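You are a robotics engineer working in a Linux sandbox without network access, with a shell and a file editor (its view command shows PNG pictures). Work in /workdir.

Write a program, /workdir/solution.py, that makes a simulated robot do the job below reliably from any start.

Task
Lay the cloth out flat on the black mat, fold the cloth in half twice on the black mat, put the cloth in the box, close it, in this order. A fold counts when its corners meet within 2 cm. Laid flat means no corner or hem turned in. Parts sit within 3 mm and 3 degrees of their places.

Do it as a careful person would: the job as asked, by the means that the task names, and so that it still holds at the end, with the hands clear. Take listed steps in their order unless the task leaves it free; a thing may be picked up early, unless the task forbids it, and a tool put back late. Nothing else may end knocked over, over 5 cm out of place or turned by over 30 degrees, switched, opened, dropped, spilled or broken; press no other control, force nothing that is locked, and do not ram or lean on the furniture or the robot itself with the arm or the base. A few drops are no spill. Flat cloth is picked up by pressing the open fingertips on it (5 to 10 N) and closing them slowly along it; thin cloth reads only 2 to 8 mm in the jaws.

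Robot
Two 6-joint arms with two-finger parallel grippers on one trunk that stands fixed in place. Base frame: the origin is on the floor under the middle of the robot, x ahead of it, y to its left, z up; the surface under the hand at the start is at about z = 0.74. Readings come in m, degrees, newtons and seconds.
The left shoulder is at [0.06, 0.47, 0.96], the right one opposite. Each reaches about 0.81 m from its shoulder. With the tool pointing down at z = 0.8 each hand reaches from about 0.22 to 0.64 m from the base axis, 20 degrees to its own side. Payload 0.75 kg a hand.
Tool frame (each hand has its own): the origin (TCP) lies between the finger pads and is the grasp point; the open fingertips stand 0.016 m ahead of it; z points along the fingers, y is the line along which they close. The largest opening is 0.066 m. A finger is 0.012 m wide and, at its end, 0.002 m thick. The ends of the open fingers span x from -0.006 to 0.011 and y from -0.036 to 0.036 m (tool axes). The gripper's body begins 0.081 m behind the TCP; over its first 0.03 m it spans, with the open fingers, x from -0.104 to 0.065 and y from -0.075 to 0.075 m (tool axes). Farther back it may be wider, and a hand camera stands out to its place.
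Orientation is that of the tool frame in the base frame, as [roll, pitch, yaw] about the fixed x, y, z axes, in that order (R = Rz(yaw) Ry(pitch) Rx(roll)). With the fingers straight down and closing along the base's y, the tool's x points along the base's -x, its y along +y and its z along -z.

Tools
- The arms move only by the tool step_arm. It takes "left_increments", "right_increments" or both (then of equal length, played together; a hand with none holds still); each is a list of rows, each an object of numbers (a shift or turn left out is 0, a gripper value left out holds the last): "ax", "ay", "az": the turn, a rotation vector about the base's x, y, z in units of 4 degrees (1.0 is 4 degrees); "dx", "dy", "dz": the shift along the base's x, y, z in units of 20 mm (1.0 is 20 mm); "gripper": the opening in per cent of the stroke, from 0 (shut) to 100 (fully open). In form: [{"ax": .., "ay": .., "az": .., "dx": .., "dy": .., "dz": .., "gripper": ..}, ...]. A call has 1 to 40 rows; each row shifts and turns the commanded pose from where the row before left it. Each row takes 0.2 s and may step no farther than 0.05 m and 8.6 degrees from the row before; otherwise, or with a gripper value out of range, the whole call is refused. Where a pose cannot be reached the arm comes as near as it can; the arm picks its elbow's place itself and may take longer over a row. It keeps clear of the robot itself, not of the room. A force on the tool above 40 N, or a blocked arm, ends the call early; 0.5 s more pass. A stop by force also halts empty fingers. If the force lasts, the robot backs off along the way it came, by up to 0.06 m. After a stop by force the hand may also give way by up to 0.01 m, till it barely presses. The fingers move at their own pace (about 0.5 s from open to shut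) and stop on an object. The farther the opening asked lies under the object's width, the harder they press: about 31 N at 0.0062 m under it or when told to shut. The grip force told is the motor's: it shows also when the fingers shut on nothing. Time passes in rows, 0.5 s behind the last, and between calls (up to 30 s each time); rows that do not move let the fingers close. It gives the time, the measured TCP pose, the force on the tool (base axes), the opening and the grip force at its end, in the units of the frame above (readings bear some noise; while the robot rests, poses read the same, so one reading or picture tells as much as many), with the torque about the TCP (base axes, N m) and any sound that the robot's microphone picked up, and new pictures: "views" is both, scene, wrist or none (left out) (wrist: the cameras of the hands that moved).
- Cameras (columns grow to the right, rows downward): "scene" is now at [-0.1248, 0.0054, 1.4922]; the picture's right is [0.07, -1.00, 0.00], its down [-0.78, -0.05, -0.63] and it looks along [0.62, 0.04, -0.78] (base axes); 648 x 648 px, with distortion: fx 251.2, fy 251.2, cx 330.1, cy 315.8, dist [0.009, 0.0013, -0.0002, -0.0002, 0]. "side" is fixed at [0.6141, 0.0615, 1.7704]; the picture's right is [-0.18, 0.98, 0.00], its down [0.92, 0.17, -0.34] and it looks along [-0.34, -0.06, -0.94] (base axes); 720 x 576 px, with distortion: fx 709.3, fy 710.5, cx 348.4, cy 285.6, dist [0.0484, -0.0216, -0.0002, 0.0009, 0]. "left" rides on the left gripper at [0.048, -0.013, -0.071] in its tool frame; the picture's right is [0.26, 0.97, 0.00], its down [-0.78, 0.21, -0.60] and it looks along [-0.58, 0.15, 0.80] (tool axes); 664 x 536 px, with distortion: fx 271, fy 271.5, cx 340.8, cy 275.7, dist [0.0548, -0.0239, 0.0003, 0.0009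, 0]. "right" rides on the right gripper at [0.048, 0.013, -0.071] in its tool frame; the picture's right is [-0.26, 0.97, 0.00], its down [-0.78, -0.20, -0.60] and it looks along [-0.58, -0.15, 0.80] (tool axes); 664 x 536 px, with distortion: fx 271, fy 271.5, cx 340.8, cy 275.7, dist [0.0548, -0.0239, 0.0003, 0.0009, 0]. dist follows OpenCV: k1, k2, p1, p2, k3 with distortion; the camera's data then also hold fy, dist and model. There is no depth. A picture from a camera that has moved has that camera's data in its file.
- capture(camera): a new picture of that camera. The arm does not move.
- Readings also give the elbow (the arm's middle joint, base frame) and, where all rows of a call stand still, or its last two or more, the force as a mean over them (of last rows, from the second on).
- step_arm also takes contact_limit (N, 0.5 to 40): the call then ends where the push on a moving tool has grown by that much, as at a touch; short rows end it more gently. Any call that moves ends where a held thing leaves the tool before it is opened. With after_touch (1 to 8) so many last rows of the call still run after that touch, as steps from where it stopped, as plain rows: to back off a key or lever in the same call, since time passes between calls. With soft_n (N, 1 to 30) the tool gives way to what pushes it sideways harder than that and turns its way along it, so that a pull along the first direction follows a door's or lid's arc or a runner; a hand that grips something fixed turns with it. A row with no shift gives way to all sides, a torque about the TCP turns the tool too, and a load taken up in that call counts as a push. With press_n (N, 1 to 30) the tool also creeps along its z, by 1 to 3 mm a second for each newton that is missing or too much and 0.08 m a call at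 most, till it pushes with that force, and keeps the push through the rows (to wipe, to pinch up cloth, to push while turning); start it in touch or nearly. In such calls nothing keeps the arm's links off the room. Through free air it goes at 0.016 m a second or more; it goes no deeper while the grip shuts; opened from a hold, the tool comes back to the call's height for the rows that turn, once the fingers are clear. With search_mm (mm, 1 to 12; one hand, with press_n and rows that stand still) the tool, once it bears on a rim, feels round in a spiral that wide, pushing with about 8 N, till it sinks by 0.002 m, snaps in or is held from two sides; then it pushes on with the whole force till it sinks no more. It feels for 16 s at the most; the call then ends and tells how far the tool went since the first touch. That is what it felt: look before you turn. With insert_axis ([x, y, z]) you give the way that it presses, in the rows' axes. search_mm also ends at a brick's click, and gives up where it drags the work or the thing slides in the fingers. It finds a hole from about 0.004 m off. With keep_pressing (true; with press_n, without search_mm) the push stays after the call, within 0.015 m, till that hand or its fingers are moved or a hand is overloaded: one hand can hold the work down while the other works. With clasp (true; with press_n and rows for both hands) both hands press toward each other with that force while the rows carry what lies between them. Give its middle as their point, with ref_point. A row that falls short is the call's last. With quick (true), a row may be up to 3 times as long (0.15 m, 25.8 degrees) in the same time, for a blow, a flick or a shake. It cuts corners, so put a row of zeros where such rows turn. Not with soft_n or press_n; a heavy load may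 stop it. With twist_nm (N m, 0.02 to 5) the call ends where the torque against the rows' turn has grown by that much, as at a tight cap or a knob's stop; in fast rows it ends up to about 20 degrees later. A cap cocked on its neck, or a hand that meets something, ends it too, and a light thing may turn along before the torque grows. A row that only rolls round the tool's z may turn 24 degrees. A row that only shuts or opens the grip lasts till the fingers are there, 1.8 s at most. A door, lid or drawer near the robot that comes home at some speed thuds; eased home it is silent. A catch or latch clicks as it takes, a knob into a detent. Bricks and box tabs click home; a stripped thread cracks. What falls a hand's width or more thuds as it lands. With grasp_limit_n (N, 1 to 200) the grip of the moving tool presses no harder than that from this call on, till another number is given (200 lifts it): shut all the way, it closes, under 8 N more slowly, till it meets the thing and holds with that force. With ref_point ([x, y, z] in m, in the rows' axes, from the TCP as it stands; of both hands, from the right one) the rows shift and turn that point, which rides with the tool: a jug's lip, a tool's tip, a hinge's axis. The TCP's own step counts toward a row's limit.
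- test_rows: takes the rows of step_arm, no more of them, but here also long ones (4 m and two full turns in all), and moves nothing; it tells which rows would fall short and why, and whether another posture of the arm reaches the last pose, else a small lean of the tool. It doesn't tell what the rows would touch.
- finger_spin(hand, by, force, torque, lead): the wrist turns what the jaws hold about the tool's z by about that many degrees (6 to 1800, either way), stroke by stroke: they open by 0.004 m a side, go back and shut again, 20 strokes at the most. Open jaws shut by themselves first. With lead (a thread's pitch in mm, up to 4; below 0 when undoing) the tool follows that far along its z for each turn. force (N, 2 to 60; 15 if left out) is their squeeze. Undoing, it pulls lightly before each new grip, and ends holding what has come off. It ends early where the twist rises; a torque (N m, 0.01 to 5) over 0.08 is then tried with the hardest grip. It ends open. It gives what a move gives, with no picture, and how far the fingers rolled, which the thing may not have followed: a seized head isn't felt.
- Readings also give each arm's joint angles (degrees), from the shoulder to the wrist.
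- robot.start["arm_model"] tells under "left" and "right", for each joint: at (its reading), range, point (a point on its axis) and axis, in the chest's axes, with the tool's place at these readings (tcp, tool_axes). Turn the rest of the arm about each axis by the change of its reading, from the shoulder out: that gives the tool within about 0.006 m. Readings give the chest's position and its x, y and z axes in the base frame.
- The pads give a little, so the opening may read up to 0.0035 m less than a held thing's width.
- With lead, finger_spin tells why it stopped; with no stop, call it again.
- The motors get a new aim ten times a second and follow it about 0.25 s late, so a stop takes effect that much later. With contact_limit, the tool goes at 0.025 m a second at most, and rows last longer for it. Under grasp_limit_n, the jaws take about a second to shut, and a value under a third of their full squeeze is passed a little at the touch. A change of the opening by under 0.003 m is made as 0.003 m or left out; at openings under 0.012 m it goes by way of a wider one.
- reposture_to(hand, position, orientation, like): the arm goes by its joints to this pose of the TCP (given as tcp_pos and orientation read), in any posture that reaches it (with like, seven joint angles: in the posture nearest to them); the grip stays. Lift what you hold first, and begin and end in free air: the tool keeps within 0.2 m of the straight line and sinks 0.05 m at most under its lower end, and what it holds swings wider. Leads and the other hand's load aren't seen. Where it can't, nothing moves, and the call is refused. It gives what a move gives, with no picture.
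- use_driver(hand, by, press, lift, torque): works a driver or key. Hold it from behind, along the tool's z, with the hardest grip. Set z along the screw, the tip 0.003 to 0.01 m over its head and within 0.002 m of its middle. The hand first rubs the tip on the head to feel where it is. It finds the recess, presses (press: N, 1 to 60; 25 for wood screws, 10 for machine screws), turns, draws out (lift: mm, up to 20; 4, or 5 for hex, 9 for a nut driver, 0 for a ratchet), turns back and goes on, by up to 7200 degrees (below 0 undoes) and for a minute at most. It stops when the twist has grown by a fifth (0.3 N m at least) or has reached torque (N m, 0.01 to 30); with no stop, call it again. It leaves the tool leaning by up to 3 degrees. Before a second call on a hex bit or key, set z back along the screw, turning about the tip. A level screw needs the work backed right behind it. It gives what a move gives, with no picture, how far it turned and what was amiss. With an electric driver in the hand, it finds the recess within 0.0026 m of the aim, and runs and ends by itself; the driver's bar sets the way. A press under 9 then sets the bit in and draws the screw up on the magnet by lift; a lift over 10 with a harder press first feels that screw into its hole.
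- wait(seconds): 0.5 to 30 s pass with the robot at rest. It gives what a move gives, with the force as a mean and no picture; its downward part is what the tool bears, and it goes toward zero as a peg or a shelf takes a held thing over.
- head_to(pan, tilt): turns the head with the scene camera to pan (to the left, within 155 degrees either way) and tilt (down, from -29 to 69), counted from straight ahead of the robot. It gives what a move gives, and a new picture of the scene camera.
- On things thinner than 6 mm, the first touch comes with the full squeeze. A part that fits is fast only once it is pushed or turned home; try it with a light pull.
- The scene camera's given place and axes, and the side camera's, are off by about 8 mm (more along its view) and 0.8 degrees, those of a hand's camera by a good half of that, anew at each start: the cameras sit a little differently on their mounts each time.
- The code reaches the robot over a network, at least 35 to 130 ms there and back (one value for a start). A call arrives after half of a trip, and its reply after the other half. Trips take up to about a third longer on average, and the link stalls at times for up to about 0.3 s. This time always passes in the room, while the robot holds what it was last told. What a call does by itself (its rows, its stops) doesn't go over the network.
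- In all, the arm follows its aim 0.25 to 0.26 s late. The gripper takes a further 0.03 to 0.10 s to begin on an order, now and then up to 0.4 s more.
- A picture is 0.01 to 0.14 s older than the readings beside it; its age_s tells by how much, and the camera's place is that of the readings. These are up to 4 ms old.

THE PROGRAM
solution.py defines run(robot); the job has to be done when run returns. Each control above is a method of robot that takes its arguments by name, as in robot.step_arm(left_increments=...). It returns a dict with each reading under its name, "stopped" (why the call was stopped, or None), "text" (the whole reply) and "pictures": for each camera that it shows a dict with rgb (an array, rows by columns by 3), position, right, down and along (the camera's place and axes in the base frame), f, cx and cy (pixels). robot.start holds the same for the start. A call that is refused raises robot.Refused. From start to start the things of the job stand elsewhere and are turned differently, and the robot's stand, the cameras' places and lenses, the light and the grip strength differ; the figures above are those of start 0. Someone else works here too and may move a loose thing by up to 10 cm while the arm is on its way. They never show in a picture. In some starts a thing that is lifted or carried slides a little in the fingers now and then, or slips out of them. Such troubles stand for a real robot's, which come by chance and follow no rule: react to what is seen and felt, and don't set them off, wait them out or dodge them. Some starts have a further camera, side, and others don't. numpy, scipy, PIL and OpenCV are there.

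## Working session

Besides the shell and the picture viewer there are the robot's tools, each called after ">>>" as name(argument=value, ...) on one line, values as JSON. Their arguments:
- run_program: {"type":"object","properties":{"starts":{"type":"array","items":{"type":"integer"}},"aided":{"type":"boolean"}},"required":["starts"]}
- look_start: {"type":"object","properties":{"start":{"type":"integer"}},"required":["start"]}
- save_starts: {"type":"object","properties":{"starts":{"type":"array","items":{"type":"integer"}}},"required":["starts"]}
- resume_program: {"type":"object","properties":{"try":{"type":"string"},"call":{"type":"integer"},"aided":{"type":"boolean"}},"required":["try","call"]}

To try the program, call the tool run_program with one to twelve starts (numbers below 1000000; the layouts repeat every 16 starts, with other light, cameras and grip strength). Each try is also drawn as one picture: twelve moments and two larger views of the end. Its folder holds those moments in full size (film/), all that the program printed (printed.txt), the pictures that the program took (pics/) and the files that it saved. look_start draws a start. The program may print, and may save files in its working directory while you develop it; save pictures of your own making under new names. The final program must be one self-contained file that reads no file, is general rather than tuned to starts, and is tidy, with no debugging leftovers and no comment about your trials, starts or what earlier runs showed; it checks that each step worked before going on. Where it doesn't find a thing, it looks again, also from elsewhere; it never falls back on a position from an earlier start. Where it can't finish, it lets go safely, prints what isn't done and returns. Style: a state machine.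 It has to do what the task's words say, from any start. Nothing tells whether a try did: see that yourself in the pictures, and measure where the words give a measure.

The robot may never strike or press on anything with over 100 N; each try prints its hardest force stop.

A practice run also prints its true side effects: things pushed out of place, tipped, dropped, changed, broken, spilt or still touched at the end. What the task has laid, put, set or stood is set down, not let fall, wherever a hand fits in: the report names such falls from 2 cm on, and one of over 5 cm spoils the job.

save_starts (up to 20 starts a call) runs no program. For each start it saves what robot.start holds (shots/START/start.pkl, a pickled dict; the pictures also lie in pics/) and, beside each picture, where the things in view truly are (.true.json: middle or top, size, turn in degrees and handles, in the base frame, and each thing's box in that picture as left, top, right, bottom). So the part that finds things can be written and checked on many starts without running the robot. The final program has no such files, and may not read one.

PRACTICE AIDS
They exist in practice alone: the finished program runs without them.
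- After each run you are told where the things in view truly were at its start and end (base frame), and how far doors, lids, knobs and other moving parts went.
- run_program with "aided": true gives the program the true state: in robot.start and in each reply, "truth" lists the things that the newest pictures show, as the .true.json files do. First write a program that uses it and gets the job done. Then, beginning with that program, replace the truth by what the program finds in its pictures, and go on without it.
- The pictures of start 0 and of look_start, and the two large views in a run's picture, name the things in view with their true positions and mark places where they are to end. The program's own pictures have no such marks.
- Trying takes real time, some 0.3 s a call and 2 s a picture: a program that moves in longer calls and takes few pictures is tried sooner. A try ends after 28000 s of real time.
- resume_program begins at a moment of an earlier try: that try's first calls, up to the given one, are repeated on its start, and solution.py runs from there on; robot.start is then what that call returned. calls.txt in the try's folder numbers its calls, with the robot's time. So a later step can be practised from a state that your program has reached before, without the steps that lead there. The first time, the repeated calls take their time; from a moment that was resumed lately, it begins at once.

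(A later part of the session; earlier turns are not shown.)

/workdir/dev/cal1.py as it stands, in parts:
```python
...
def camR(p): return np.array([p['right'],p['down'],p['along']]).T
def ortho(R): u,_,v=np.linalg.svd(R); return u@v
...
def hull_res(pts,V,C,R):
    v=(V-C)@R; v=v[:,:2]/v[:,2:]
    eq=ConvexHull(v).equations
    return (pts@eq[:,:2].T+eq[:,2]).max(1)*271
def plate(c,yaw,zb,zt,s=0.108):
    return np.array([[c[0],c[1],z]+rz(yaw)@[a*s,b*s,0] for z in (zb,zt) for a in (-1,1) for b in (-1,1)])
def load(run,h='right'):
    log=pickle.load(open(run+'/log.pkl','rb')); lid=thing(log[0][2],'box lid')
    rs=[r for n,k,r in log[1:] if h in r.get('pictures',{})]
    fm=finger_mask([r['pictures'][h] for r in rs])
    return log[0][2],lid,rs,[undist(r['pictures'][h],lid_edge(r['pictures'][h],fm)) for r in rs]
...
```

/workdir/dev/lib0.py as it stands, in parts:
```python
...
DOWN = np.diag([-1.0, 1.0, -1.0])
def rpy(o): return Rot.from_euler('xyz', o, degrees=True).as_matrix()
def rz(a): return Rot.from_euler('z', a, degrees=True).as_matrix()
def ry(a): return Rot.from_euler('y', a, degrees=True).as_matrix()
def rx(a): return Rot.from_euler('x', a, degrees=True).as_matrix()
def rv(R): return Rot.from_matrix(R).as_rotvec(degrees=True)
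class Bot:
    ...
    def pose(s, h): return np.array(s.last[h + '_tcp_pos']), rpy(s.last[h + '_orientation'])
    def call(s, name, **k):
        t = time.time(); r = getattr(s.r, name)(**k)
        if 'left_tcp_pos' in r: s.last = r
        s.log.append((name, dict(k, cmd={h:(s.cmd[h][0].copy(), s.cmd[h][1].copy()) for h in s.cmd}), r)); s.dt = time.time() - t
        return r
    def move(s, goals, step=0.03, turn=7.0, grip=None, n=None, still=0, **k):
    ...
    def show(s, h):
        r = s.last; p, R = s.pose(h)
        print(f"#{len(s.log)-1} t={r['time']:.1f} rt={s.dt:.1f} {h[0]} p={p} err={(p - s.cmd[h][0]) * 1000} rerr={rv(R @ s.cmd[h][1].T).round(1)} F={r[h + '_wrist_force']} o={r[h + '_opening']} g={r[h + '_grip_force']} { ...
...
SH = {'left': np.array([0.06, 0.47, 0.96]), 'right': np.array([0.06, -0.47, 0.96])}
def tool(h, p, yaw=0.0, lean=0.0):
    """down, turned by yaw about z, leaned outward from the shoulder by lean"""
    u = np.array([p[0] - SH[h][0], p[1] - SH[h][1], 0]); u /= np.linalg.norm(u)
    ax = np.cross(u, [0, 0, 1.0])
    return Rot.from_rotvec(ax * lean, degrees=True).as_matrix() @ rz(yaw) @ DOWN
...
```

```bash
cd /workdir; cat > dev/cal2.py <<'E'
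from cal1 import *
J=[0,1,3,4,5,6]
def chain(model,q):
    """points and axes of joints and tool pose at q"""
    T=np.eye(3); t=np.zeros(3); P=[];A=[]
    for i in J:
        a=np.array(model['axis'][i]); a/=np.linalg.norm(a); c=np.array(model['point'][i])+[0,0,.96]
        P.append(T@c+t); A.append(T@a)
        S=Rot.from_rotvec(a*(q[i]-model['at'][i]),degrees=True).as_matrix()
        t=t+T@(c-S@c); T=T@S
    return np.array(P),np.array(A),T@(np.array(model['tcp'])+[0,0,.96])+t,T@np.array(model['tool_axes']).T
def grav(P,A,p,R):
    ms=[(1,(P[1]+P[2])/2,0.8),(2,(P[2]+P[4])/2,0.75),(4,P[5],0.35),(5,p+R@[-0.01,0,-0.1],0.5)]
    return np.array([sum(np.cross(c-P[j],[0,0,-9.81*m])@A[j] for k,c,m in ms if k>=j) for j in range(6)])
for run in sys.argv[1:]:
    st,lid,rs,E=load(run); M=st['arm_model']['right']
    V=plate(lid['centre'],lid['yaw'],0.750,0.754)
    obs=[]; qp=np.array(st['right_joint angles'])[J]
    for r,e in zip(rs,E):
        p=r['pictures']['right']; C0=np.array(p['position']); R0=ortho(camR(p))
        f=lambda x: hull_res(e,V,C0+x[:3]/1000,Rot.from_rotvec(x[3:],degrees=True).as_matrix()@R0)
        x=least_squares(f,np.zeros(6),loss='soft_l1').x
        P,A,pt,Rt=chain(M,r['right_joint angles']); q=np.array(r['right_joint angles'])[J]
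        Jc=np.vstack([(np.cross(A,C0-P)*1000*np.pi/180).T,A.T])
        Jm=np.block([[R0,np.zeros((3,3))],[np.zeros((3,3)),R0]])
        g=grav(P,A,pt,Rt); sg=np.sign(q-qp); qp=q
        L=np.array(lid['centre']); Jl=np.array([[1,0,0,0,0,0],[0,1,0,0,0,0],np.r_[np.cross([0,0,1],C0-L)*1000*np.pi/180,0,0,1],[0,0,1,0,0,0]]).T
        obs.append((x,Jc,Jm,g,sg,q,Jl,(pt-np.array(r['right_tcp_pos']))*1000))
    print(run,'fk err',np.abs([o[7] for o in obs]).max(0))
    W=np.array([1,1,1,4,4,4.])
    for name,fn in (('off+mount',lambda o:np.hstack([o[1],o[2],o[6]])),
                    ('+grav',lambda o:np.hstack([o[1],o[2],o[6],(o[1]*o[3])[:,[1,2,4]]])),
                    ('+dir',lambda o:np.hstack([o[1],o[2],o[6],o[1]*o[4]])),
                    ('+grav+dir',lambda o:np.hstack([o[1],o[2],o[6],(o[1]*o[3])[:,[1,2,4]],o[1]*o[4]])),
                    ('+scale',lambda o:np.hstack([o[1],o[2],o[6],o[1]*(o[5]-[20,0,100,0,70,0])/57.3])),
                    ):
        A=np.vstack([fn(o)*W[:,None] for o in obs]); y=np.concatenate([o[0]*W for o in obs])
        pr=np.r_[[1.5]*6,[4]*3,[.5]*3,.3,.3,.3,1,[1]*(A.shape[1]-16)]
        x=np.linalg.solve(A.T@A/0.25+np.diag(1/pr**2),A.T@y/0.25); res=(y-A@x).reshape(-1,6)/W
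        print('  ',name,'res',res.std(0).round(2),'off',x[:6].round(1),'mount',x[6:12].round(1),'lid',x[12:16].round(1),'x',x[16:].round(2))
E
cd dev; python3 cal2.py ../runs/005_start*
```

```text
../runs/005_start0 fk err [0.3412 0.6444 0.5097]
   off+mount res [0.63 0.49 0.31 0.07 0.1  0.06] off [-0.2  0.2 -0.5  0.1  1.  -1.5] mount [ 1.5  1.9  2.  -0.2  0.4  0.1] lid [ 0.2  0.2 -0.3 -0.1] x []
   +grav res [0.64 0.49 0.3  0.06 0.1  0.05] off [-0.2  0.3 -0.7  0.1  0.9 -1.5] mount [ 1.6  2.1  1.7 -0.2  0.4  0.1] lid [ 0.1  0.1 -0.3 -0.1] x [-0.01  0.07 -0.27]
   +dir res [0.63 0.5  0.29 0.07 0.1  0.05] off [-0.2  0.2 -0.5  0.1  1.  -1.5] mount [ 1.6  2.   1.9 -0.2  0.4  0.1] lid [ 0.2  0.2 -0.3 -0.2] x [ 0.02 -0.01 -0.01  0.03  0.    0.01]
   +grav+dir res [0.64 0.5  0.27 0.06 0.1  0.05] off [-0.2  0.3 -0.6  0.1  0.9 -1.5] mount [ 1.6  2.2  1.6 -0.2  0.4  0.1] lid [ 0.1  0.1 -0.3 -0.3] x [-0.01  0.06 -0.28  0.01 -0.01 -0.02  0.03 -0.02  0.  ]
   +scale res [0.63 0.49 0.32 0.07 0.1  0.05] off [-0.2  0.2 -0.5  0.1  0.9 -1.5] mount [ 1.5  1.9  1.9 -0.2  0.4  0.1] lid [ 0.1  0.1 -0.3  0. ] x [-0.02  0.    0.05  0.44  0.14 -0.02]
../runs/005_start12 fk err [0.5702 0.5892 0.7211]
   off+mount res [0.36 0.67 0.21 0.09 0.06 0.04] off [-1.1  0.  -0.1  2.7 -0.1  1.3] mount [ 0.1 -0.5 -4.6 -0.2  0.   0.2] lid [-0.4 -0.2  0.7  0.5] x []
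   +grav res [0.37 0.68 0.21 0.09 0.05 0.04] off [-1.1 -0.1 -0.2  2.7 -0.1  1.3] mount [ 0.1 -0.6 -4.5 -0.2  0.   0.2] lid [-0.3 -0.2  0.7  0.4] x [ 0.01  0.02 -0.03]
   +dir res [0.36 0.67 0.21 0.09 0.06 0.04] off [-1.1  0.  -0.1  2.7 -0.1  1.3] mount [ 0.1 -0.4 -4.7 -0.2  0.   0.2] lid [-0.4 -0.2  0.7  0.3] x [-0.   -0.01 -0.02 -0.   -0.01 -0.02]
   +grav+dir res [0.36 0.67 0.21 0.09 0.05 0.04] off [-1.1 -0.1 -0.2  2.7 -0.1  1.3] mount [ 0.  -0.5 -4.6 -0.2  0.   0.2] lid [-0.3 -0.2  0.7  0.3] x [ 0.01  0.03 -0.03 -0.   -0.01 -0.02 -0.   -0.01 -0.02]
   +scale res [0.37 0.68 0.2  0.09 0.06 0.04] off [-1.1  0.  -0.1  2.7 -0.1  1.3] mount [ 0.1 -0.4 -4.8 -0.2  0.   0.2] lid [-0.3 -0.2  0.7  0.2] x [-0.05 -0.   -0.05 -0.02 -0.   -0.02]
../runs/005_start22 fk err [0.5186 0.5011 0.5318]
   off+mount res [1.12 0.55 1.03 0.09 0.14 0.09] off [ 0.2 -0.6  0.8  0.6 -2.5  2.3] mount [ 0.6 -2.9 -2.6  0.3  0.   0.2] lid [-3.3 -1.  -0.8  3.3] x []
   +grav res [0.95 0.65 0.53 0.09 0.12 0.08] off [ 0.2 -2.6  1.   0.6 -1.9  2.2] mount [ 0.3 -6.   1.4  0.3 -0.   0.2] lid [-1.2 -0.3 -0.9  3.3] x [ 0.21 -0.03  1.69]
   +dir res [1.06 0.55 0.96 0.09 0.14 0.08] off [ 0.2 -0.7  0.9  0.6 -2.3  2.3] mount [ 0.5 -3.  -2.6  0.3 -0.   0.2] lid [-2.7 -0.8 -0.9  2.5] x [-0.    0.06 -0.11 -0.01 -0.13 -0.02]
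   +grav+dir res [0.91 0.63 0.57 0.09 0.11 0.08] off [ 0.2 -2.5  1.2  0.6 -1.9  2.2] mount [ 0.3 -5.6  1.   0.3 -0.   0.2] lid [-1.2 -0.3 -0.9  2.8] x [ 0.21 -0.08  1.65  0.02 -0.03 -0.08 -0.   -0.06 -0.02]
   +scale res [1.07 0.57 0.46 0.09 0.14 0.07] off [ 0.2 -1.3  0.9  0.6 -1.9  2.3] mount [ 0.5 -3.1 -2.6  0.3  0.   0.2] lid [-1.2 -0.3 -0.9 -0.6] x [-0.16  0.38 -0.69 -1.21 -1.05 -0.09]
../runs/005_start8 fk err [0.8127 0.403  0.5674]
   off+mount res [0.73 0.79 0.64 0.12 0.1  0.07] off [-1.5  0.2 -0.7  2.9  1.9 -2.7] mount [ -4.   -1.  -11.1   0.3   0.4  -0. ] lid [ 1.6  0.5  1.  -2.1] x []
   +grav res [0.72 0.82 0.53 0.12 0.13 0.08] off [-1.5  0.6 -1.4  2.9  1.8 -2.7] mount [ -3.9  -0.2 -12.2   0.3   0.4  -0. ] lid [ 1.1  0.3  1.  -1.8] x [-0.04  0.21 -0.64]
   +dir res [0.7  0.71 0.66 0.12 0.11 0.08] off [-1.5  0.2 -0.7  2.9  1.9 -2.7] mount [ -4.   -1.  -11.3   0.3   0.4  -0. ] lid [ 1.5  0.4  1.  -2.1] x [-0.05 -0.01  0.02 -0.01  0.04 -0.04]
   +grav+dir res [0.7  0.73 0.53 0.12 0.13 0.08] off [-1.5  0.7 -1.5  2.9  1.8 -2.7] mount [ -4.   -0.3 -12.4   0.3   0.4  -0. ] lid [ 1.   0.2  1.  -1.8] x [-0.04  0.23 -0.7  -0.06  0.01  0.01 -0.01  0.   -0.05]
   +scale res [0.47 0.74 0.68 0.12 0.12 0.07] off [-1.5  0.4 -0.8  3.   1.8 -2.7] mount [ -4.3  -2.  -10.5   0.3   0.4  -0. ] lid [0.9 0.2 1.  0.2] x [-1.7   0.19  0.5   0.11  0.51 -0.08]
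```

```bash
cd /workdir; cat > dev/cal3.py <<'E'
from cal1 import *
exec(open('cal2.py').read().split('for run in')[0].split('\n',1)[1])
def ik(M,q0,p,R):
    q=np.array(q0,float)
    for _ in range(10):
        P,A,pt,Rt=chain(M,q); Jc=np.vstack([np.cross(A,pt-P).T,A.T])
        q[J]+=np.degrees(np.linalg.solve(Jc,np.r_[p-pt,np.radians(rv(R@Rt.T))]))
    return q
for run in sys.argv[1:]:
    log=pickle.load(open(run+'/log.pkl','rb')); M=log[0][2]['arm_model']['right']
    X=[];Y=[];G=[];S=[];qp=np.array(log[0][2]['right_joint angles'])
    for n,k,r in log[1:]:
        if n!='step_arm' or 'right_increments' not in k: continue
        q=ik(M,r['right_joint angles'],np.array(r['right_tcp_pos']),rpy(r['right_orientation'])); qc=ik(M,q,*k['cmd']['right'])
        P,A,pt,Rt=chain(M,q); Jc=np.vstack([np.cross(A,pt-P).T,A.T])
        X.append(Jc.T@np.r_[r['right_wrist_force'],r['right_wrist_torque']]); Y.append((q-qc)[J]); G.append(grav(P,A,pt,Rt)); S.append(np.sign(q-qp)[J]); qp=q
    X,Y,G,S=map(np.array,(X,Y,G,S)); print(run)
    for j in range(6):
        A=np.c_[X[:,j],np.ones(len(X)),G[:,j]]; c=np.linalg.lstsq(A,Y[:,j],rcond=None)[0]
        A2=np.c_[S[:,j],np.ones(len(X)),G[:,j]]; c2=np.linalg.lstsq(A2,Y[:,j],rcond=None)[0]
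        print('  ',j,'by torque',c.round(2),'res %.2f of %.2f'%((Y[:,j]-A@c).std(),Y[:,j].std()),' by dir',c2.round(2),'res %.2f'%(Y[:,j]-A2@c2).std(),'grav',G[:,j].mean().round(2))
E
cd dev; python3 cal3.py ../runs/005_start{0,8,22}
```

```text
../runs/005_start0
   0 by torque [-0.07 -0.43  0.  ] res 0.73 of 0.73  by dir [ 0.23 -0.4   0.  ] res 0.70 grav 0.0
   1 by torque [-0.21  0.1  -0.14] res 0.84 of 0.88  by dir [-0.94 -1.39  0.19] res 0.43 grav 4.01
   2 by torque [ 0.24  5.7  -1.51] res 0.59 of 0.89  by dir [-0.45  6.27 -1.66] res 0.61 grav 3.56
   3 by torque [ -0.31   0.8  -22.32] res 0.66 of 1.27  by dir [  0.08   0.81 -21.02] res 0.66 grav 0.0
   4 by torque [-0.04  0.27  2.81] res 0.75 of 0.92  by dir [-0.1   0.29  2.68] res 0.74 grav 0.16
   5 by torque [ -6.47  -1.11 115.54] res 1.25 of 1.53  by dir [  0.03  -1.1  112.33] res 1.26 grav 0.0
../runs/005_start8
   0 by torque [-0.01 -0.56  0.  ] res 0.46 of 0.46  by dir [ 0.03 -0.56  0.  ] res 0.46 grav 0.0
   1 by torque [-0.34  0.74 -0.08] res 0.78 of 0.84  by dir [-0.68 -0.52  0.14] res 0.64 grav 5.17
   2 by torque [ 0.19  2.58 -0.74] res 0.68 of 0.81  by dir [-0.37  3.17 -0.9 ] res 0.69 grav 3.59
   3 by torque [ -0.33   0.84 -18.82] res 0.57 of 1.01  by dir [  0.23   0.91 -16.17] res 0.54 grav -0.0
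   4 by torque [-0.    0.5   1.18] res 0.87 of 0.90  by dir [-0.14  0.57  0.8 ] res 0.86 grav 0.16
   5 by torque [ 8.11 -1.19 90.16] res 0.93 of 1.19  by dir [-0.16 -1.23 98.03] res 0.94 grav 0.0
../runs/005_start22
   0 by torque [-0.28 -0.42  0.  ] res 0.39 of 0.40  by dir [ 0.04 -0.39  0.  ] res 0.39 grav 0.0
   1 by torque [-0.35  0.94 -0.13] res 0.76 of 0.85  by dir [-0.7  -0.18  0.07] res 0.59 grav 4.93
   2 by torque [ 0.2   3.18 -0.87] res 0.65 of 0.83  by dir [-0.44  4.2  -1.14] res 0.64 grav 3.58
   3 by torque [ -0.12   0.75 -18.  ] res 0.45 of 0.94  by dir [  0.13   0.78 -16.4 ] res 0.43 grav -0.0
   4 by torque [-0.04  0.31  1.59] res 0.80 of 0.86  by dir [-0.23  0.39  1.1 ] res 0.78 grav 0.16
   5 by torque [ 7.42 -0.86 83.11] res 0.72 of 1.03  by dir [-0.23 -0.86 99.25] res 0.72 grav 0.0
```

```bash
cd /workdir; cat > dev/e4.py <<'E'
def run(robot):
    b = Bot(robot)
    b.move({'right': ([0.33,-0.45,1.0], DOWN)})
    h='left'
    for p0 in ([0.30,0.10,0.90],[0.50,0.16,0.90]):
        p0=np.array(p0)
        b.move({h:(p0,DOWN)})
        for d in ([0,0,0.08],[0,0,0],[0.04,0.04,0],[0,0,0]):
            print('--',d)
            b.move({h:(p0+d,DOWN)})
            b.call('wait',seconds=1); b.show(h)
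            b.move({h:(None,None)},n=4)
            for i in range(3):
                e=p0+d-b.pose(h)[0]; b.move({h:(b.cmd[h][0]+e,None)}); print('      left',(p0+d-b.pose(h)[0])*1000)
E
cat dev/lib0.py dev/e4.py | sed 's/^np.set_printoptions.*/np.set_printoptions(precision=1, suppress=True, linewidth=160)\nimport builtins\nLOG=open("log.txt","w")\ndef print(*a): builtins.print(*a,file=LOG,flush=True)/' > solution.py
python3 - <<'E'
import pickle,numpy as np,cv2
for s,uv in ((0,(330,381)),(0,(330,600))):
    p=pickle.load(open(f'/workdir/shots/{s}/start.pkl','rb'))['pictures']['scene']
    d=p['along']+p['right']*(uv[0]-p['cx'])/p['f']+p['down']*(uv[1]-p['cy'])/p['f']
    for z in (0.833,): print(p['position']+d*(z-p['position'][2])/d[2])
E
```

```text
[0.17000166 0.02500232 0.833     ]
[-0.23887453 -0.00191803  0.833     ]
```

>>> run_program(starts=[8])

```text
start 8: the program ran to its end; ended at 57 s after 51 calls; force stops 0; side effects: none; picture: runs/006_start8/film.png
truly, at the start (base frame, m): cloth middle [0.515, 0.004, 0.765], its own corners [[0.417, 0.065, 0.741], [0.496, -0.016, 0.741], [0.524, -0.073, 0.741], [0.528, 0.066, 0.741]], 20% lying open; black mat top [0.533, -0.02, 0.74], turned -90.0 degrees; box top [0.467, 0.376, 0.744], turned -169.0 degrees; cloth box middle [0.467, 0.376, 0.77], turned -169.0 degrees; box lid middle [0.484, -0.312, 0.759], turned 31.0 degrees
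truly, at the end (base frame, m): cloth middle [0.515, 0.004, 0.765], its own corners [[0.417, 0.065, 0.741], [0.496, -0.016, 0.741], [0.524, -0.073, 0.741], [0.528, 0.066, 0.741]], 20% lying open; black mat top [0.533, -0.02, 0.74], turned -90.0 degrees; box top [0.467, 0.376, 0.744], turned -169.0 degrees; cloth box middle [0.467, 0.376, 0.77], turned -169.0 degrees; box lid middle [0.484, -0.312, 0.759], turned 31.0 degrees; swabs carton middle [0.773, 0.433, 0.845], turned -92.0 degrees; polish carton middle [0.773, 0.427, 0.775], turned -90.0 degrees
```

```bash
cd /workdir; cut -d' ' -f1,2,8- runs/*_start8/log.txt | sed 's/ o=.*//' | cut -c1-110 | head -5;  sed -e 's/ rt=.*err=\(.*\) rerr/ \1 r/' -e 's/ F=.*//' $(ls -d runs/*_start8 | tail -1)/log.txt | grep -v '^#.*XX' | awk 'BEGIN{n=0} /^--/{printf "\n%s\n",$0;n=0;next} /left/{printf "%s",$0;next} {n++; if(n<=3) print}'
```

```text
#1 t=3.0  1. ] err=[-3.4  4.   3.3] rerr=[0.6 0.6 0.2] F=[3.8, 0.1, 2.2]
#2 t=4.8 err=[0.6 2.1 6.6] rerr=[-0.6 -0.5  0.1] F=[1.5, -1.5, 2.3]
-- [0,
#3 t=5.9 ] err=[ -1.9   6.  -12.6] rerr=[1.6 0.8 0.2] F=[-0.5, 0.6, -3.5]
#4 t=7.5 ] err=[ -1.9   5.4 -11.1] rerr=[1.5 0.8 0.2] F=[0.2, 0.4, -3.3]
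#1 t=3.0 [-3.4  4.   3.3] r=[0.6 0.6 0.2]
#2 t=4.8 [0.6 2.1 6.6] r=[-0.6 -0.5  0.1]

-- [0, 0, 0.08]
#3 t=5.9 [ -1.9   6.  -12.6] r=[1.6 0.8 0.2]
#4 t=7.5 [ -1.9   5.4 -11.1] r=[1.5 0.8 0.2]
#5 t=8.8 [ -1.6   5.5 -10.4] r=[1.4 0.7 0.2]
      left [-0.6 -0.5 -5.5]      left [-0.7  2.3 -6.3]      left [-0.1  1.4  0.1]
-- [0, 0, 0]
#9 t=12.3 [-1.3 -0.1  9.7] r=[-0.8 -0.7 -0.1]
#10 t=13.8 [-1.4  0.3  8.5] r=[-0.7 -0.6 -0.1]
#11 t=15.2 [-1.5  0.5  8.1] r=[-0.7 -0.6 -0. ]
      left [ 0.5  0.8 -0.7]      left [-0.9  0.   0.2]      left [-1.6 -0.7  0.6]
-- [0.04, 0.04, 0]
#15 t=18.4 [-4.3  3.6 -8. ] r=[ 0.7  0.6 -0. ]
#16 t=20.0 [-4.1  4.3 -8.3] r=[ 0.7  0.6 -0. ]
#17 t=21.3 [-4.2  4.5 -8.3] r=[ 0.7  0.6 -0. ]
      left [ 1.5 -1.4 -1. ]      left [-0.9  1.6 -4.7]      left [-2.1  2.6 -4.8]
-- [0, 0, 0]
#21 t=24.6 [-1.2  3.7  4.9] r=[-0.5 -0.3 -0. ]
#22 t=26.1 [-1.7  3.3  4.3] r=[-0.5 -0.3 -0. ]
#23 t=27.5 [-1.8  3.4  4. ] r=[-0.5 -0.3 -0. ]
      left [ 1.6 -2.6  1.3]      left [-0.8  1.3 -0.2]      left [-0.9  1.5 -0.1]
-- [0, 0, 0.08]
#28 t=32.9 [-0.9  2.  -2. ] r=[-0.4  0.1  0. ]
#29 t=34.5 [-0.5  1.5 -0.3] r=[-0.4 -0.   0. ]
#30 t=35.8 [-0.4  1.4 -0.2] r=[-0.4 -0.   0. ]
      left [ 0.  -1.1  0. ]      left [ 0.6 -0.1 -0.3]      left [ 0.3  0.2 -0.2]
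-- [0, 0, 0]
#34 t=39.4 [-1.9  0.4 -0.1] r=[-0.4  0.1  0. ]
#35 t=40.9 [-2.1  0.6 -1.6] r=[-0.4  0.1  0. ]
#36 t=42.3 [-2.2  0.8 -2. ] r=[-0.4  0.1  0. ]
      left [ 2.3 -1.3  0.8]      left [-0.3 -0.3 -2. ]      left [-1.1 -0.2 -0.8]
-- [0.04, 0.04, 0]
#40 t=45.5 [-3.9  2.   0.8] r=[-0.4  0.1  0.1]
#41 t=47.1 [-3.4  2.1  1. ] r=[-0.5  0.1  0. ]
#42 t=48.4 [-3.3  2.   0.8] r=[-0.5  0.1  0. ]
      left [-0.4  0.   0.7]      left [-0.6  0.1  0.9]      left [-0.7  0.   0.9]
-- [0, 0, 0]
#46 t=51.7 [ -1.3   4.  -18.3] r=[ 0.5  1.6 -0.1]
#47 t=53.2 [ -2.1   3.6 -18.5] r=[ 0.5  1.6 -0. ]
#48 t=54.6 [ -2.3   3.6 -18.3] r=[ 0.5  1.6 -0. ]
      left [ 1.4 -0.8 -0.3]      left [ 0.1  0.2 -3.8]      left [-0.4  0.7 -4.1]
```

```bash
cd /workdir; cat > dev/kin.py <<'E'
L1, L2, L3, BEND = 0.30594, 0.300, 0.1997, 11.31
def jq(h, r):
    a = r[h + '_joint angles']; s = -1 if h == 'left' else 1
    return np.array([s * a[0], a[1] + BEND, a[3] - BEND, s * a[4], a[5], s * a[6]])
def FK(h, q):
    A = rz(q[0]) @ ry(q[1]); B = A @ ry(q[2]); R = B @ rz(q[3]) @ ry(q[4]) @ rz(q[5])
    return SH[h] + A[:, 2] * L1 + B[:, 2] * L2 + R[:, 2] * L3, R
def IK(h, p, R):
    w = p - R[:, 2] * L3 - SH[h]; d = np.linalg.norm(w); r = math.hypot(w[0], w[1])
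    el = math.acos(np.clip((d * d - L1 * L1 - L2 * L2) / (2 * L1 * L2), -1, 1))
    sh = math.atan2(r, w[2]) - math.atan2(L2 * math.sin(el), L1 + L2 * math.cos(el))
    az, sh, el = np.degrees([math.atan2(w[1], w[0]), sh, el])
    W = (rz(az) @ ry(sh + el)).T @ R
    return np.r_[az, sh, el, np.degrees([math.atan2(W[1, 2], W[0, 2]), math.acos(W[2, 2]), math.atan2(W[2, 1], -W[2, 0])])]
def rows_for(p0, R0, poses):
    rows = []
    for p, R in poses:
        rows.append(dict(zip(('dx', 'dy', 'dz', 'ax', 'ay', 'az'), map(float, np.r_[(p - p0) / 0.02, rv(R @ R0.T) / 4])))); p0, R0 = p, R
    return rows
E
cat > dev/hdr.py <<'E'
import builtins
LOG = open("log.txt", "w")
def print(*a): builtins.print(*a, file=LOG, flush=True)
E
cat > dev/e5.py <<'E'
def run(robot):
    b = Bot(robot); rng = np.random.default_rng(2); out = []
    b.move({'right': ([0.35,-0.35,0.98], DOWN), 'left': ([0.35,0.35,0.98], DOWN)})
    for i in range(70):
        Q = {}
        for h in SH:
            s = 1 if h == 'left' else -1; q0 = IK(h, *b.cmd[h])
            while 1:
                if i % 2 == 0:
                    p = np.array([rng.uniform(0.28, 0.6), s * rng.uniform(0.17, 0.4), rng.uniform(0.88, 1.05)])
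                    q = IK(h, p, tool(h, p, rng.uniform(-40, 40) - s * 30, rng.uniform(0, 30)) @ rx(rng.uniform(-10, 10)))
                else: q = q0 + rng.normal(0, 1.5, 6)
                p, R = FK(h, q)
                if q[1] < 75 and q[2] > 10 and 25 < q[4] < 110 and p[2] > 0.86 and s * p[1] > 0.15: break
            Q[h] = (q0, q)
        n = int(max(np.abs(q - q0).max() for q0, q in Q.values()) / 3.0) + 1
        k = {}
        for h, (q0, q) in Q.items():
            k[h + '_increments'] = rows_for(*b.cmd[h], [FK(h, q0 + (q - q0) * (j + 1) / n) for j in range(n)]) + [{'dx': 0.0}]; b.cmd[h] = FK(h, q)
        r = b.call('step_arm', **k)
        out.append({h: (Q[h][0], Q[h][1], IK(h, *b.pose(h)), jq(h, r)) for h in SH})
        if r['stopped']: print(i, r['stopped'])
    pickle.dump(out, open('fr.pkl', 'wb'))
E
cat dev/lib0.py dev/hdr.py dev/kin.py dev/e5.py > solution.py
```

```text
(no output)
```

>>> run_program(starts=[0,8,17], aided=true)

```text
start 0: the program ran to its end; ended at 186 s after 71 calls; force stops 0; side effects: none; picture: runs/007_start0/film.png
truly, at the start (base frame, m): cloth middle [0.454, 0.008, 0.764], its own corners [[0.368, 0.081, 0.741], [0.45, -0.004, 0.741], [0.454, -0.095, 0.751], [0.493, 0.087, 0.741]], 21% lying open; box top [0.416, 0.294, 0.744], turned -4.0 degrees; cloth box middle [0.416, 0.294, 0.77], turned -4.0 degrees; box lid middle [0.383, -0.254, 0.759], turned 94.0 degrees
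truly, at the end (base frame, m): cloth middle [0.454, 0.008, 0.764], its own corners [[0.368, 0.081, 0.741], [0.45, -0.004, 0.741], [0.454, -0.095, 0.751], [0.493, 0.087, 0.741]], 21% lying open; box top [0.416, 0.294, 0.744], turned -4.0 degrees; cloth box middle [0.416, 0.294, 0.77], turned -4.0 degrees; box lid middle [0.383, -0.254, 0.759], turned 94.0 degrees; swabs carton middle [0.723, 0.483, 0.845], turned -92.0 degrees; polish carton middle [0.723, 0.477, 0.775], turned -90.0 degrees

start 8: the program ran to its end; ended at 186 s after 71 calls; force stops 0; side effects: none; picture: runs/007_start8/film.png
truly, at the start (base frame, m): cloth middle [0.515, 0.004, 0.765], its own corners [[0.417, 0.065, 0.741], [0.496, -0.016, 0.741], [0.524, -0.073, 0.741], [0.528, 0.066, 0.741]], 20% lying open; black mat top [0.533, -0.02, 0.74], turned -90.0 degrees; box top [0.467, 0.376, 0.744], turned -169.0 degrees; cloth box middle [0.467, 0.376, 0.77], turned -169.0 degrees; box lid middle [0.484, -0.312, 0.759], turned 31.0 degrees
truly, at the end (base frame, m): cloth middle [0.515, 0.004, 0.765], its own corners [[0.417, 0.065, 0.741], [0.496, -0.016, 0.741], [0.524, -0.073, 0.741], [0.528, 0.066, 0.741]], 20% lying open; black mat top [0.533, -0.02, 0.74], turned -90.0 degrees; box top [0.467, 0.376, 0.744], turned -169.0 degrees; cloth box middle [0.467, 0.376, 0.77], turned -169.0 degrees; box lid middle [0.484, -0.312, 0.759], turned 31.0 degrees; swabs carton middle [0.773, 0.433, 0.845], turned -92.0 degrees; polish carton middle [0.773, 0.427, 0.775], turned -90.0 degrees

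start 17: the program ran to its end; ended at 189 s after 71 calls; force stops 0; side effects: none; picture: runs/007_start17/film.png
truly, at the start (base frame, m): cloth middle [0.428, 0.006, 0.763], its own corners [[0.342, 0.072, 0.741], [0.4, -0.017, 0.741], [0.429, -0.097, 0.741], [0.507, 0.082, 0.741]], 20% lying open; black mat top [0.483, 0.03, 0.74], turned -90.0 degrees; box top [0.466, 0.338, 0.744], turned 126.0 degrees; cloth box middle [0.466, 0.338, 0.77], turned 126.0 degrees; box lid middle [0.364, -0.271, 0.759], turned 175.0 degrees
truly, at the end (base frame, m): cloth middle [0.428, 0.006, 0.763], its own corners [[0.342, 0.072, 0.741], [0.4, -0.017, 0.741], [0.429, -0.097, 0.741], [0.507, 0.082, 0.741]], 20% lying open; black mat top [0.483, 0.03, 0.74], turned -90.0 degrees; box top [0.466, 0.338, 0.744], turned 126.0 degrees; cloth box middle [0.466, 0.338, 0.77], turned 126.0 degrees; box lid middle [0.364, -0.271, 0.759], turned 175.0 degrees; swabs carton middle [0.723, 0.483, 0.845], turned -92.0 degrees; polish carton middle [0.723, 0.477, 0.775], turned -90.0 degrees
```

```bash
cd /workdir; cat > dev/fr.py <<'E'
exec(open('/workdir/dev/lib0.py').read()); exec(open('/workdir/dev/kin.py').read())
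import sys
for run in sys.argv[1:]:
    out=pickle.load(open(run+'/fr.pkl','rb')); print(run, open(run+'/log.txt').read().count('stopped'))
    for h in SH:
        q0,qc,qi,qr=[np.array([o[h][k] for o in out]) for k in range(4)]
        print(h,'ik-read',(qi-qr).mean(0).round(2),(qi-qr).std(0).round(2))
        big=np.abs(qc-q0)>3
        s1=np.sin(np.radians(qc[:,1])); s2=np.sin(np.radians(qc[:,1]+qc[:,2])); s3=np.sin(np.radians(qc[:,1]+qc[:,2]+qc[:,4]))
        for j in range(6):
            m=big[:,j]; A=np.c_[np.sign(qc-q0)[:,j],np.ones(len(m))]
            if j in (1,2,4): A=np.c_[A,s1,s2,s3]
            y=(qr-qc)[:,j]; c=np.linalg.lstsq(A[m],y[m],rcond=None)[0]
            print('   ',j,c.round(2),'res %.2f of %.2f'%((y-A@c)[m].std(),y[m].std()),m.sum())
E
python3 dev/fr.py runs/007*
```

```text
runs/007_start0 0
left ik-read [ 0.   -0.08  0.12 -0.   -0.07 -0.04] [0.04 0.04 0.06 0.07 0.06 0.08]
    0 [-0.1  0.7] res 0.20 of 0.22 31
    1 [-1.11 -3.51  1.39  3.42 -0.42] res 0.36 of 0.97 29
    2 [-0.5   2.42  0.99 -2.77  0.59] res 0.40 of 0.68 34
    3 [-0.02 -1.39] res 0.38 of 0.38 30
    4 [-0.19  1.74 -0.46 -0.73 -0.67] res 0.56 of 0.61 33
    5 [-0.1   1.56] res 0.52 of 0.53 37
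right ik-read [-0.   -0.08  0.12  0.01 -0.06  0.04] [0.04 0.04 0.05 0.06 0.05 0.08]
    0 [-0.13 -0.58] res 0.17 of 0.21 31
    1 [-0.89 -6.46  0.71  6.61  1.07] res 0.36 of 0.97 33
    2 [-0.39  2.63  1.26 -3.36  0.21] res 0.44 of 0.73 34
    3 [-0.42  1.4 ] res 0.59 of 0.72 28
    4 [ 0.08  3.51 -1.11 -2.49  0.4 ] res 0.61 of 0.69 34
    5 [-0.01 -1.49] res 0.84 of 0.84 34
runs/007_start17 0
left ik-read [ 0.01 -0.09  0.12 -0.01 -0.07 -0.04] [0.04 0.04 0.05 0.07 0.05 0.07]
    0 [-0.21  0.39] res 0.24 of 0.32 31
    1 [-1.05 -3.96  1.23  4.15 -0.46] res 0.32 of 0.91 29
    2 [-0.43  1.57  0.91 -2.46  1.28] res 0.44 of 0.67 34
    3 [-0.08 -1.14] res 0.44 of 0.44 30
    4 [-0.26  1.41 -0.72 -0.06 -1.44] res 0.53 of 0.60 33
    5 [-0.07  1.16] res 0.55 of 0.56 37
right ik-read [-0.01 -0.08  0.12  0.01 -0.06  0.04] [0.05 0.04 0.06 0.07 0.05 0.07]
    0 [-0.09 -0.61] res 0.22 of 0.23 31
    1 [-0.97 -8.59  0.81  8.79  1.23] res 0.36 of 1.08 33
    2 [-0.45  4.48  1.03 -5.81  0.1 ] res 0.52 of 0.80 34
    3 [-0.45  1.55] res 0.67 of 0.81 28
    4 [ 0.03  2.81 -1.09 -1.27  0.3 ] res 0.66 of 0.73 34
    5 [ 0.07 -1.51] res 0.96 of 0.96 34
runs/007_start8 0
left ik-read [ 0.   -0.09  0.12 -0.01 -0.08 -0.03] [0.03 0.05 0.05 0.06 0.06 0.08]
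    0 [-0.19  0.67] res 0.20 of 0.28 31
    1 [-0.97 -3.72  1.42  3.57 -0.46] res 0.30 of 0.83 29
    2 [-0.46  1.72  0.93 -2.35  1.41] res 0.37 of 0.66 34
    3 [-0.01 -1.51] res 0.51 of 0.51 30
    4 [-0.35  1.85 -0.48 -0.35 -2.4 ] res 0.53 of 0.62 33
    5 [-0.13  1.7 ] res 0.64 of 0.66 37
right ik-read [-0.   -0.1   0.13  0.01 -0.07  0.03] [0.04 0.04 0.06 0.06 0.06 0.07]
    0 [-0.07 -0.68] res 0.27 of 0.28 31
    1 [-0.82 -6.06  1.01  6.38  0.75] res 0.36 of 0.87 33
    2 [-0.41  2.98  0.6  -3.71  0.14] res 0.56 of 0.74 34
    3 [-0.39  1.38] res 0.63 of 0.73 28
    4 [ 0.11  3.67 -0.77 -2.8   0.71] res 0.69 of 0.74 34
    5 [ 0.03 -1.52] res 0.87 of 0.87 34
```

```bash
cd /workdir; cat > dev/fr2.py <<'E'
exec(open('/workdir/dev/lib0.py').read()); exec(open('/workdir/dev/kin.py').read())
import sys
from scipy.optimize import least_squares
for run in sys.argv[1:]:
    out=pickle.load(open(run+'/fr.pkl','rb')); print(run)
    for h in SH:
        q0,qc,qi,qr=[np.array([o[h][k] for o in out]) for k in range(4)]
        T=[FK(h,q) for q in qc]
        E=np.array([np.r_[(FK(h,a)[0]-t[0])*1000,rv(FK(h,a)[1]@t[1].T),rv(t[1].T@FK(h,a)[1])] for a,t in zip(qi,T)])
        print(h,'task err mean',E.mean(0).round(1),'std',E.std(0).round(1))
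        def f(x,full=False):
            qq=np.array([IK(h,p+x[:3]/1000,R@Rot.from_rotvec(x[3:6],degrees=True).as_matrix()) for p,R in T])
            s1=np.sin(np.radians(qq[:,1])); s2=np.sin(np.radians(qq[:,1]+qq[:,2])); s3=np.sin(np.radians(qq[:,1]+qq[:,2]+qq[:,4]))
            lag=np.zeros(6); P=[]
            for i in range(len(qq)):
                lag=np.clip(lag-(qc[i]-q0[i]),-np.abs(x[6:12]),np.abs(x[6:12])); P.append(lag)
            P=np.array(P); P[:,1]+=x[12]*s1+x[13]*s2; P[:,2]+=x[14]*s2; P[:,4]+=x[15]*s3
            r=qi-qq-P
            return r if full else r.ravel()
        x=least_squares(f,np.r_[np.zeros(6),np.ones(6)*.5,np.zeros(4)]).x
        print('   init',x[:6].round(1),'band',x[6:12].round(2),'sag',x[12:].round(2),'res',f(x,True).std(0).round(2),f(x,True).mean(0).round(2))
E
python3 dev/fr2.py runs/007*
```

```text
runs/007_start0
left task err mean [-3.1  3.  -2.3 -0.4  1.1 -0.3  0.9  0.8  0. ] std [2.3 1.6 6.5 0.5 0.8 0.3 0.6 0.8 0.3]
   init [-1.6  2.6  7.9  0.9 -0.6 -0. ] band [0.12 1.02 0.47 0.13 0.19 0.16] sag [0.6  1.11 0.25 0.41] res [0.14 0.26 0.2  0.2  0.17 0.28] [ 0.    0.01 -0.   -0.02 -0.02  0.  ]
right task err mean [-2.  -1.3 -1.8  0.5  1.3  0.3 -1.1  0.6 -0. ] std [2.4 1.7 6.4 0.5 0.9 0.3 0.8 0.7 0.3]
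   init [-1.6 -1.2  7.6 -1.  -0.6 -0. ] band [0.15 1.06 0.44 0.13 0.14 0.13] sag [1.05 0.94 0.18 0.12] res [0.12 0.18 0.2  0.18 0.23 0.25] [ 0.01 -0.   -0.    0.01 -0.   -0.  ]
runs/007_start17
left task err mean [-2.1  0.9 -1.2 -0.4  0.9 -0.3  0.8  0.5  0.1] std [2.4 2.2 6.7 0.5 0.8 0.2 0.6 0.8 0.3]
   init [-0.6  0.2  8.6  0.9 -0.8  0. ] band [0.18 1.02 0.48 0.18 0.2  0.15] sag [0.71 0.95 0.31 0.28] res [0.21 0.25 0.32 0.23 0.24 0.34] [ 0.01  0.   -0.    0.01  0.   -0.  ]
right task err mean [-1.4 -0.9  0.9  0.6  1.3  0.2 -1.3  0.5  0. ] std [2.5 1.6 6.5 0.5 0.9 0.3 0.9 0.8 0.3]
   init [-0.7 -0.2 11.1 -1.1 -0.8 -0. ] band [0.17 1.13 0.5  0.14 0.21 0.1 ] sag [1.01 1.   0.27 0.12] res [0.15 0.24 0.24 0.17 0.22 0.26] [-0.04  0.    0.    0.02  0.01  0.  ]
runs/007_start8
left task err mean [-2.4  2.5 -1.3 -0.5  1.  -0.3  1.   0.5  0.1] std [2.5 1.8 6.1 0.5 0.8 0.3 0.6 0.8 0.3]
   init [-1.4  2.3  8.6  1.  -0.7  0.1] band [0.19 0.93 0.45 0.12 0.22 0.18] sag [0.71 1.04 0.24 0.01] res [0.15 0.27 0.28 0.21 0.23 0.28] [ 0.01  0.   -0.   -0.04  0.    0.  ]
right task err mean [-1.5 -1.6 -2.3  0.4  1.3  0.2 -1.1  0.7  0. ] std [2.5 1.6 6.  0.5 0.8 0.3 0.8 0.7 0.3]
   init [ 0.4 -0.8  8.1 -1.  -0.7  0. ] band [0.12 0.93 0.44 0.08 0.15 0.14] sag [1.13 0.76 0.51 0.2 ] res [0.17 0.23 0.26 0.2  0.24 0.32] [ 0.01  0.   -0.   -0.03 -0.03  0.  ]
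```

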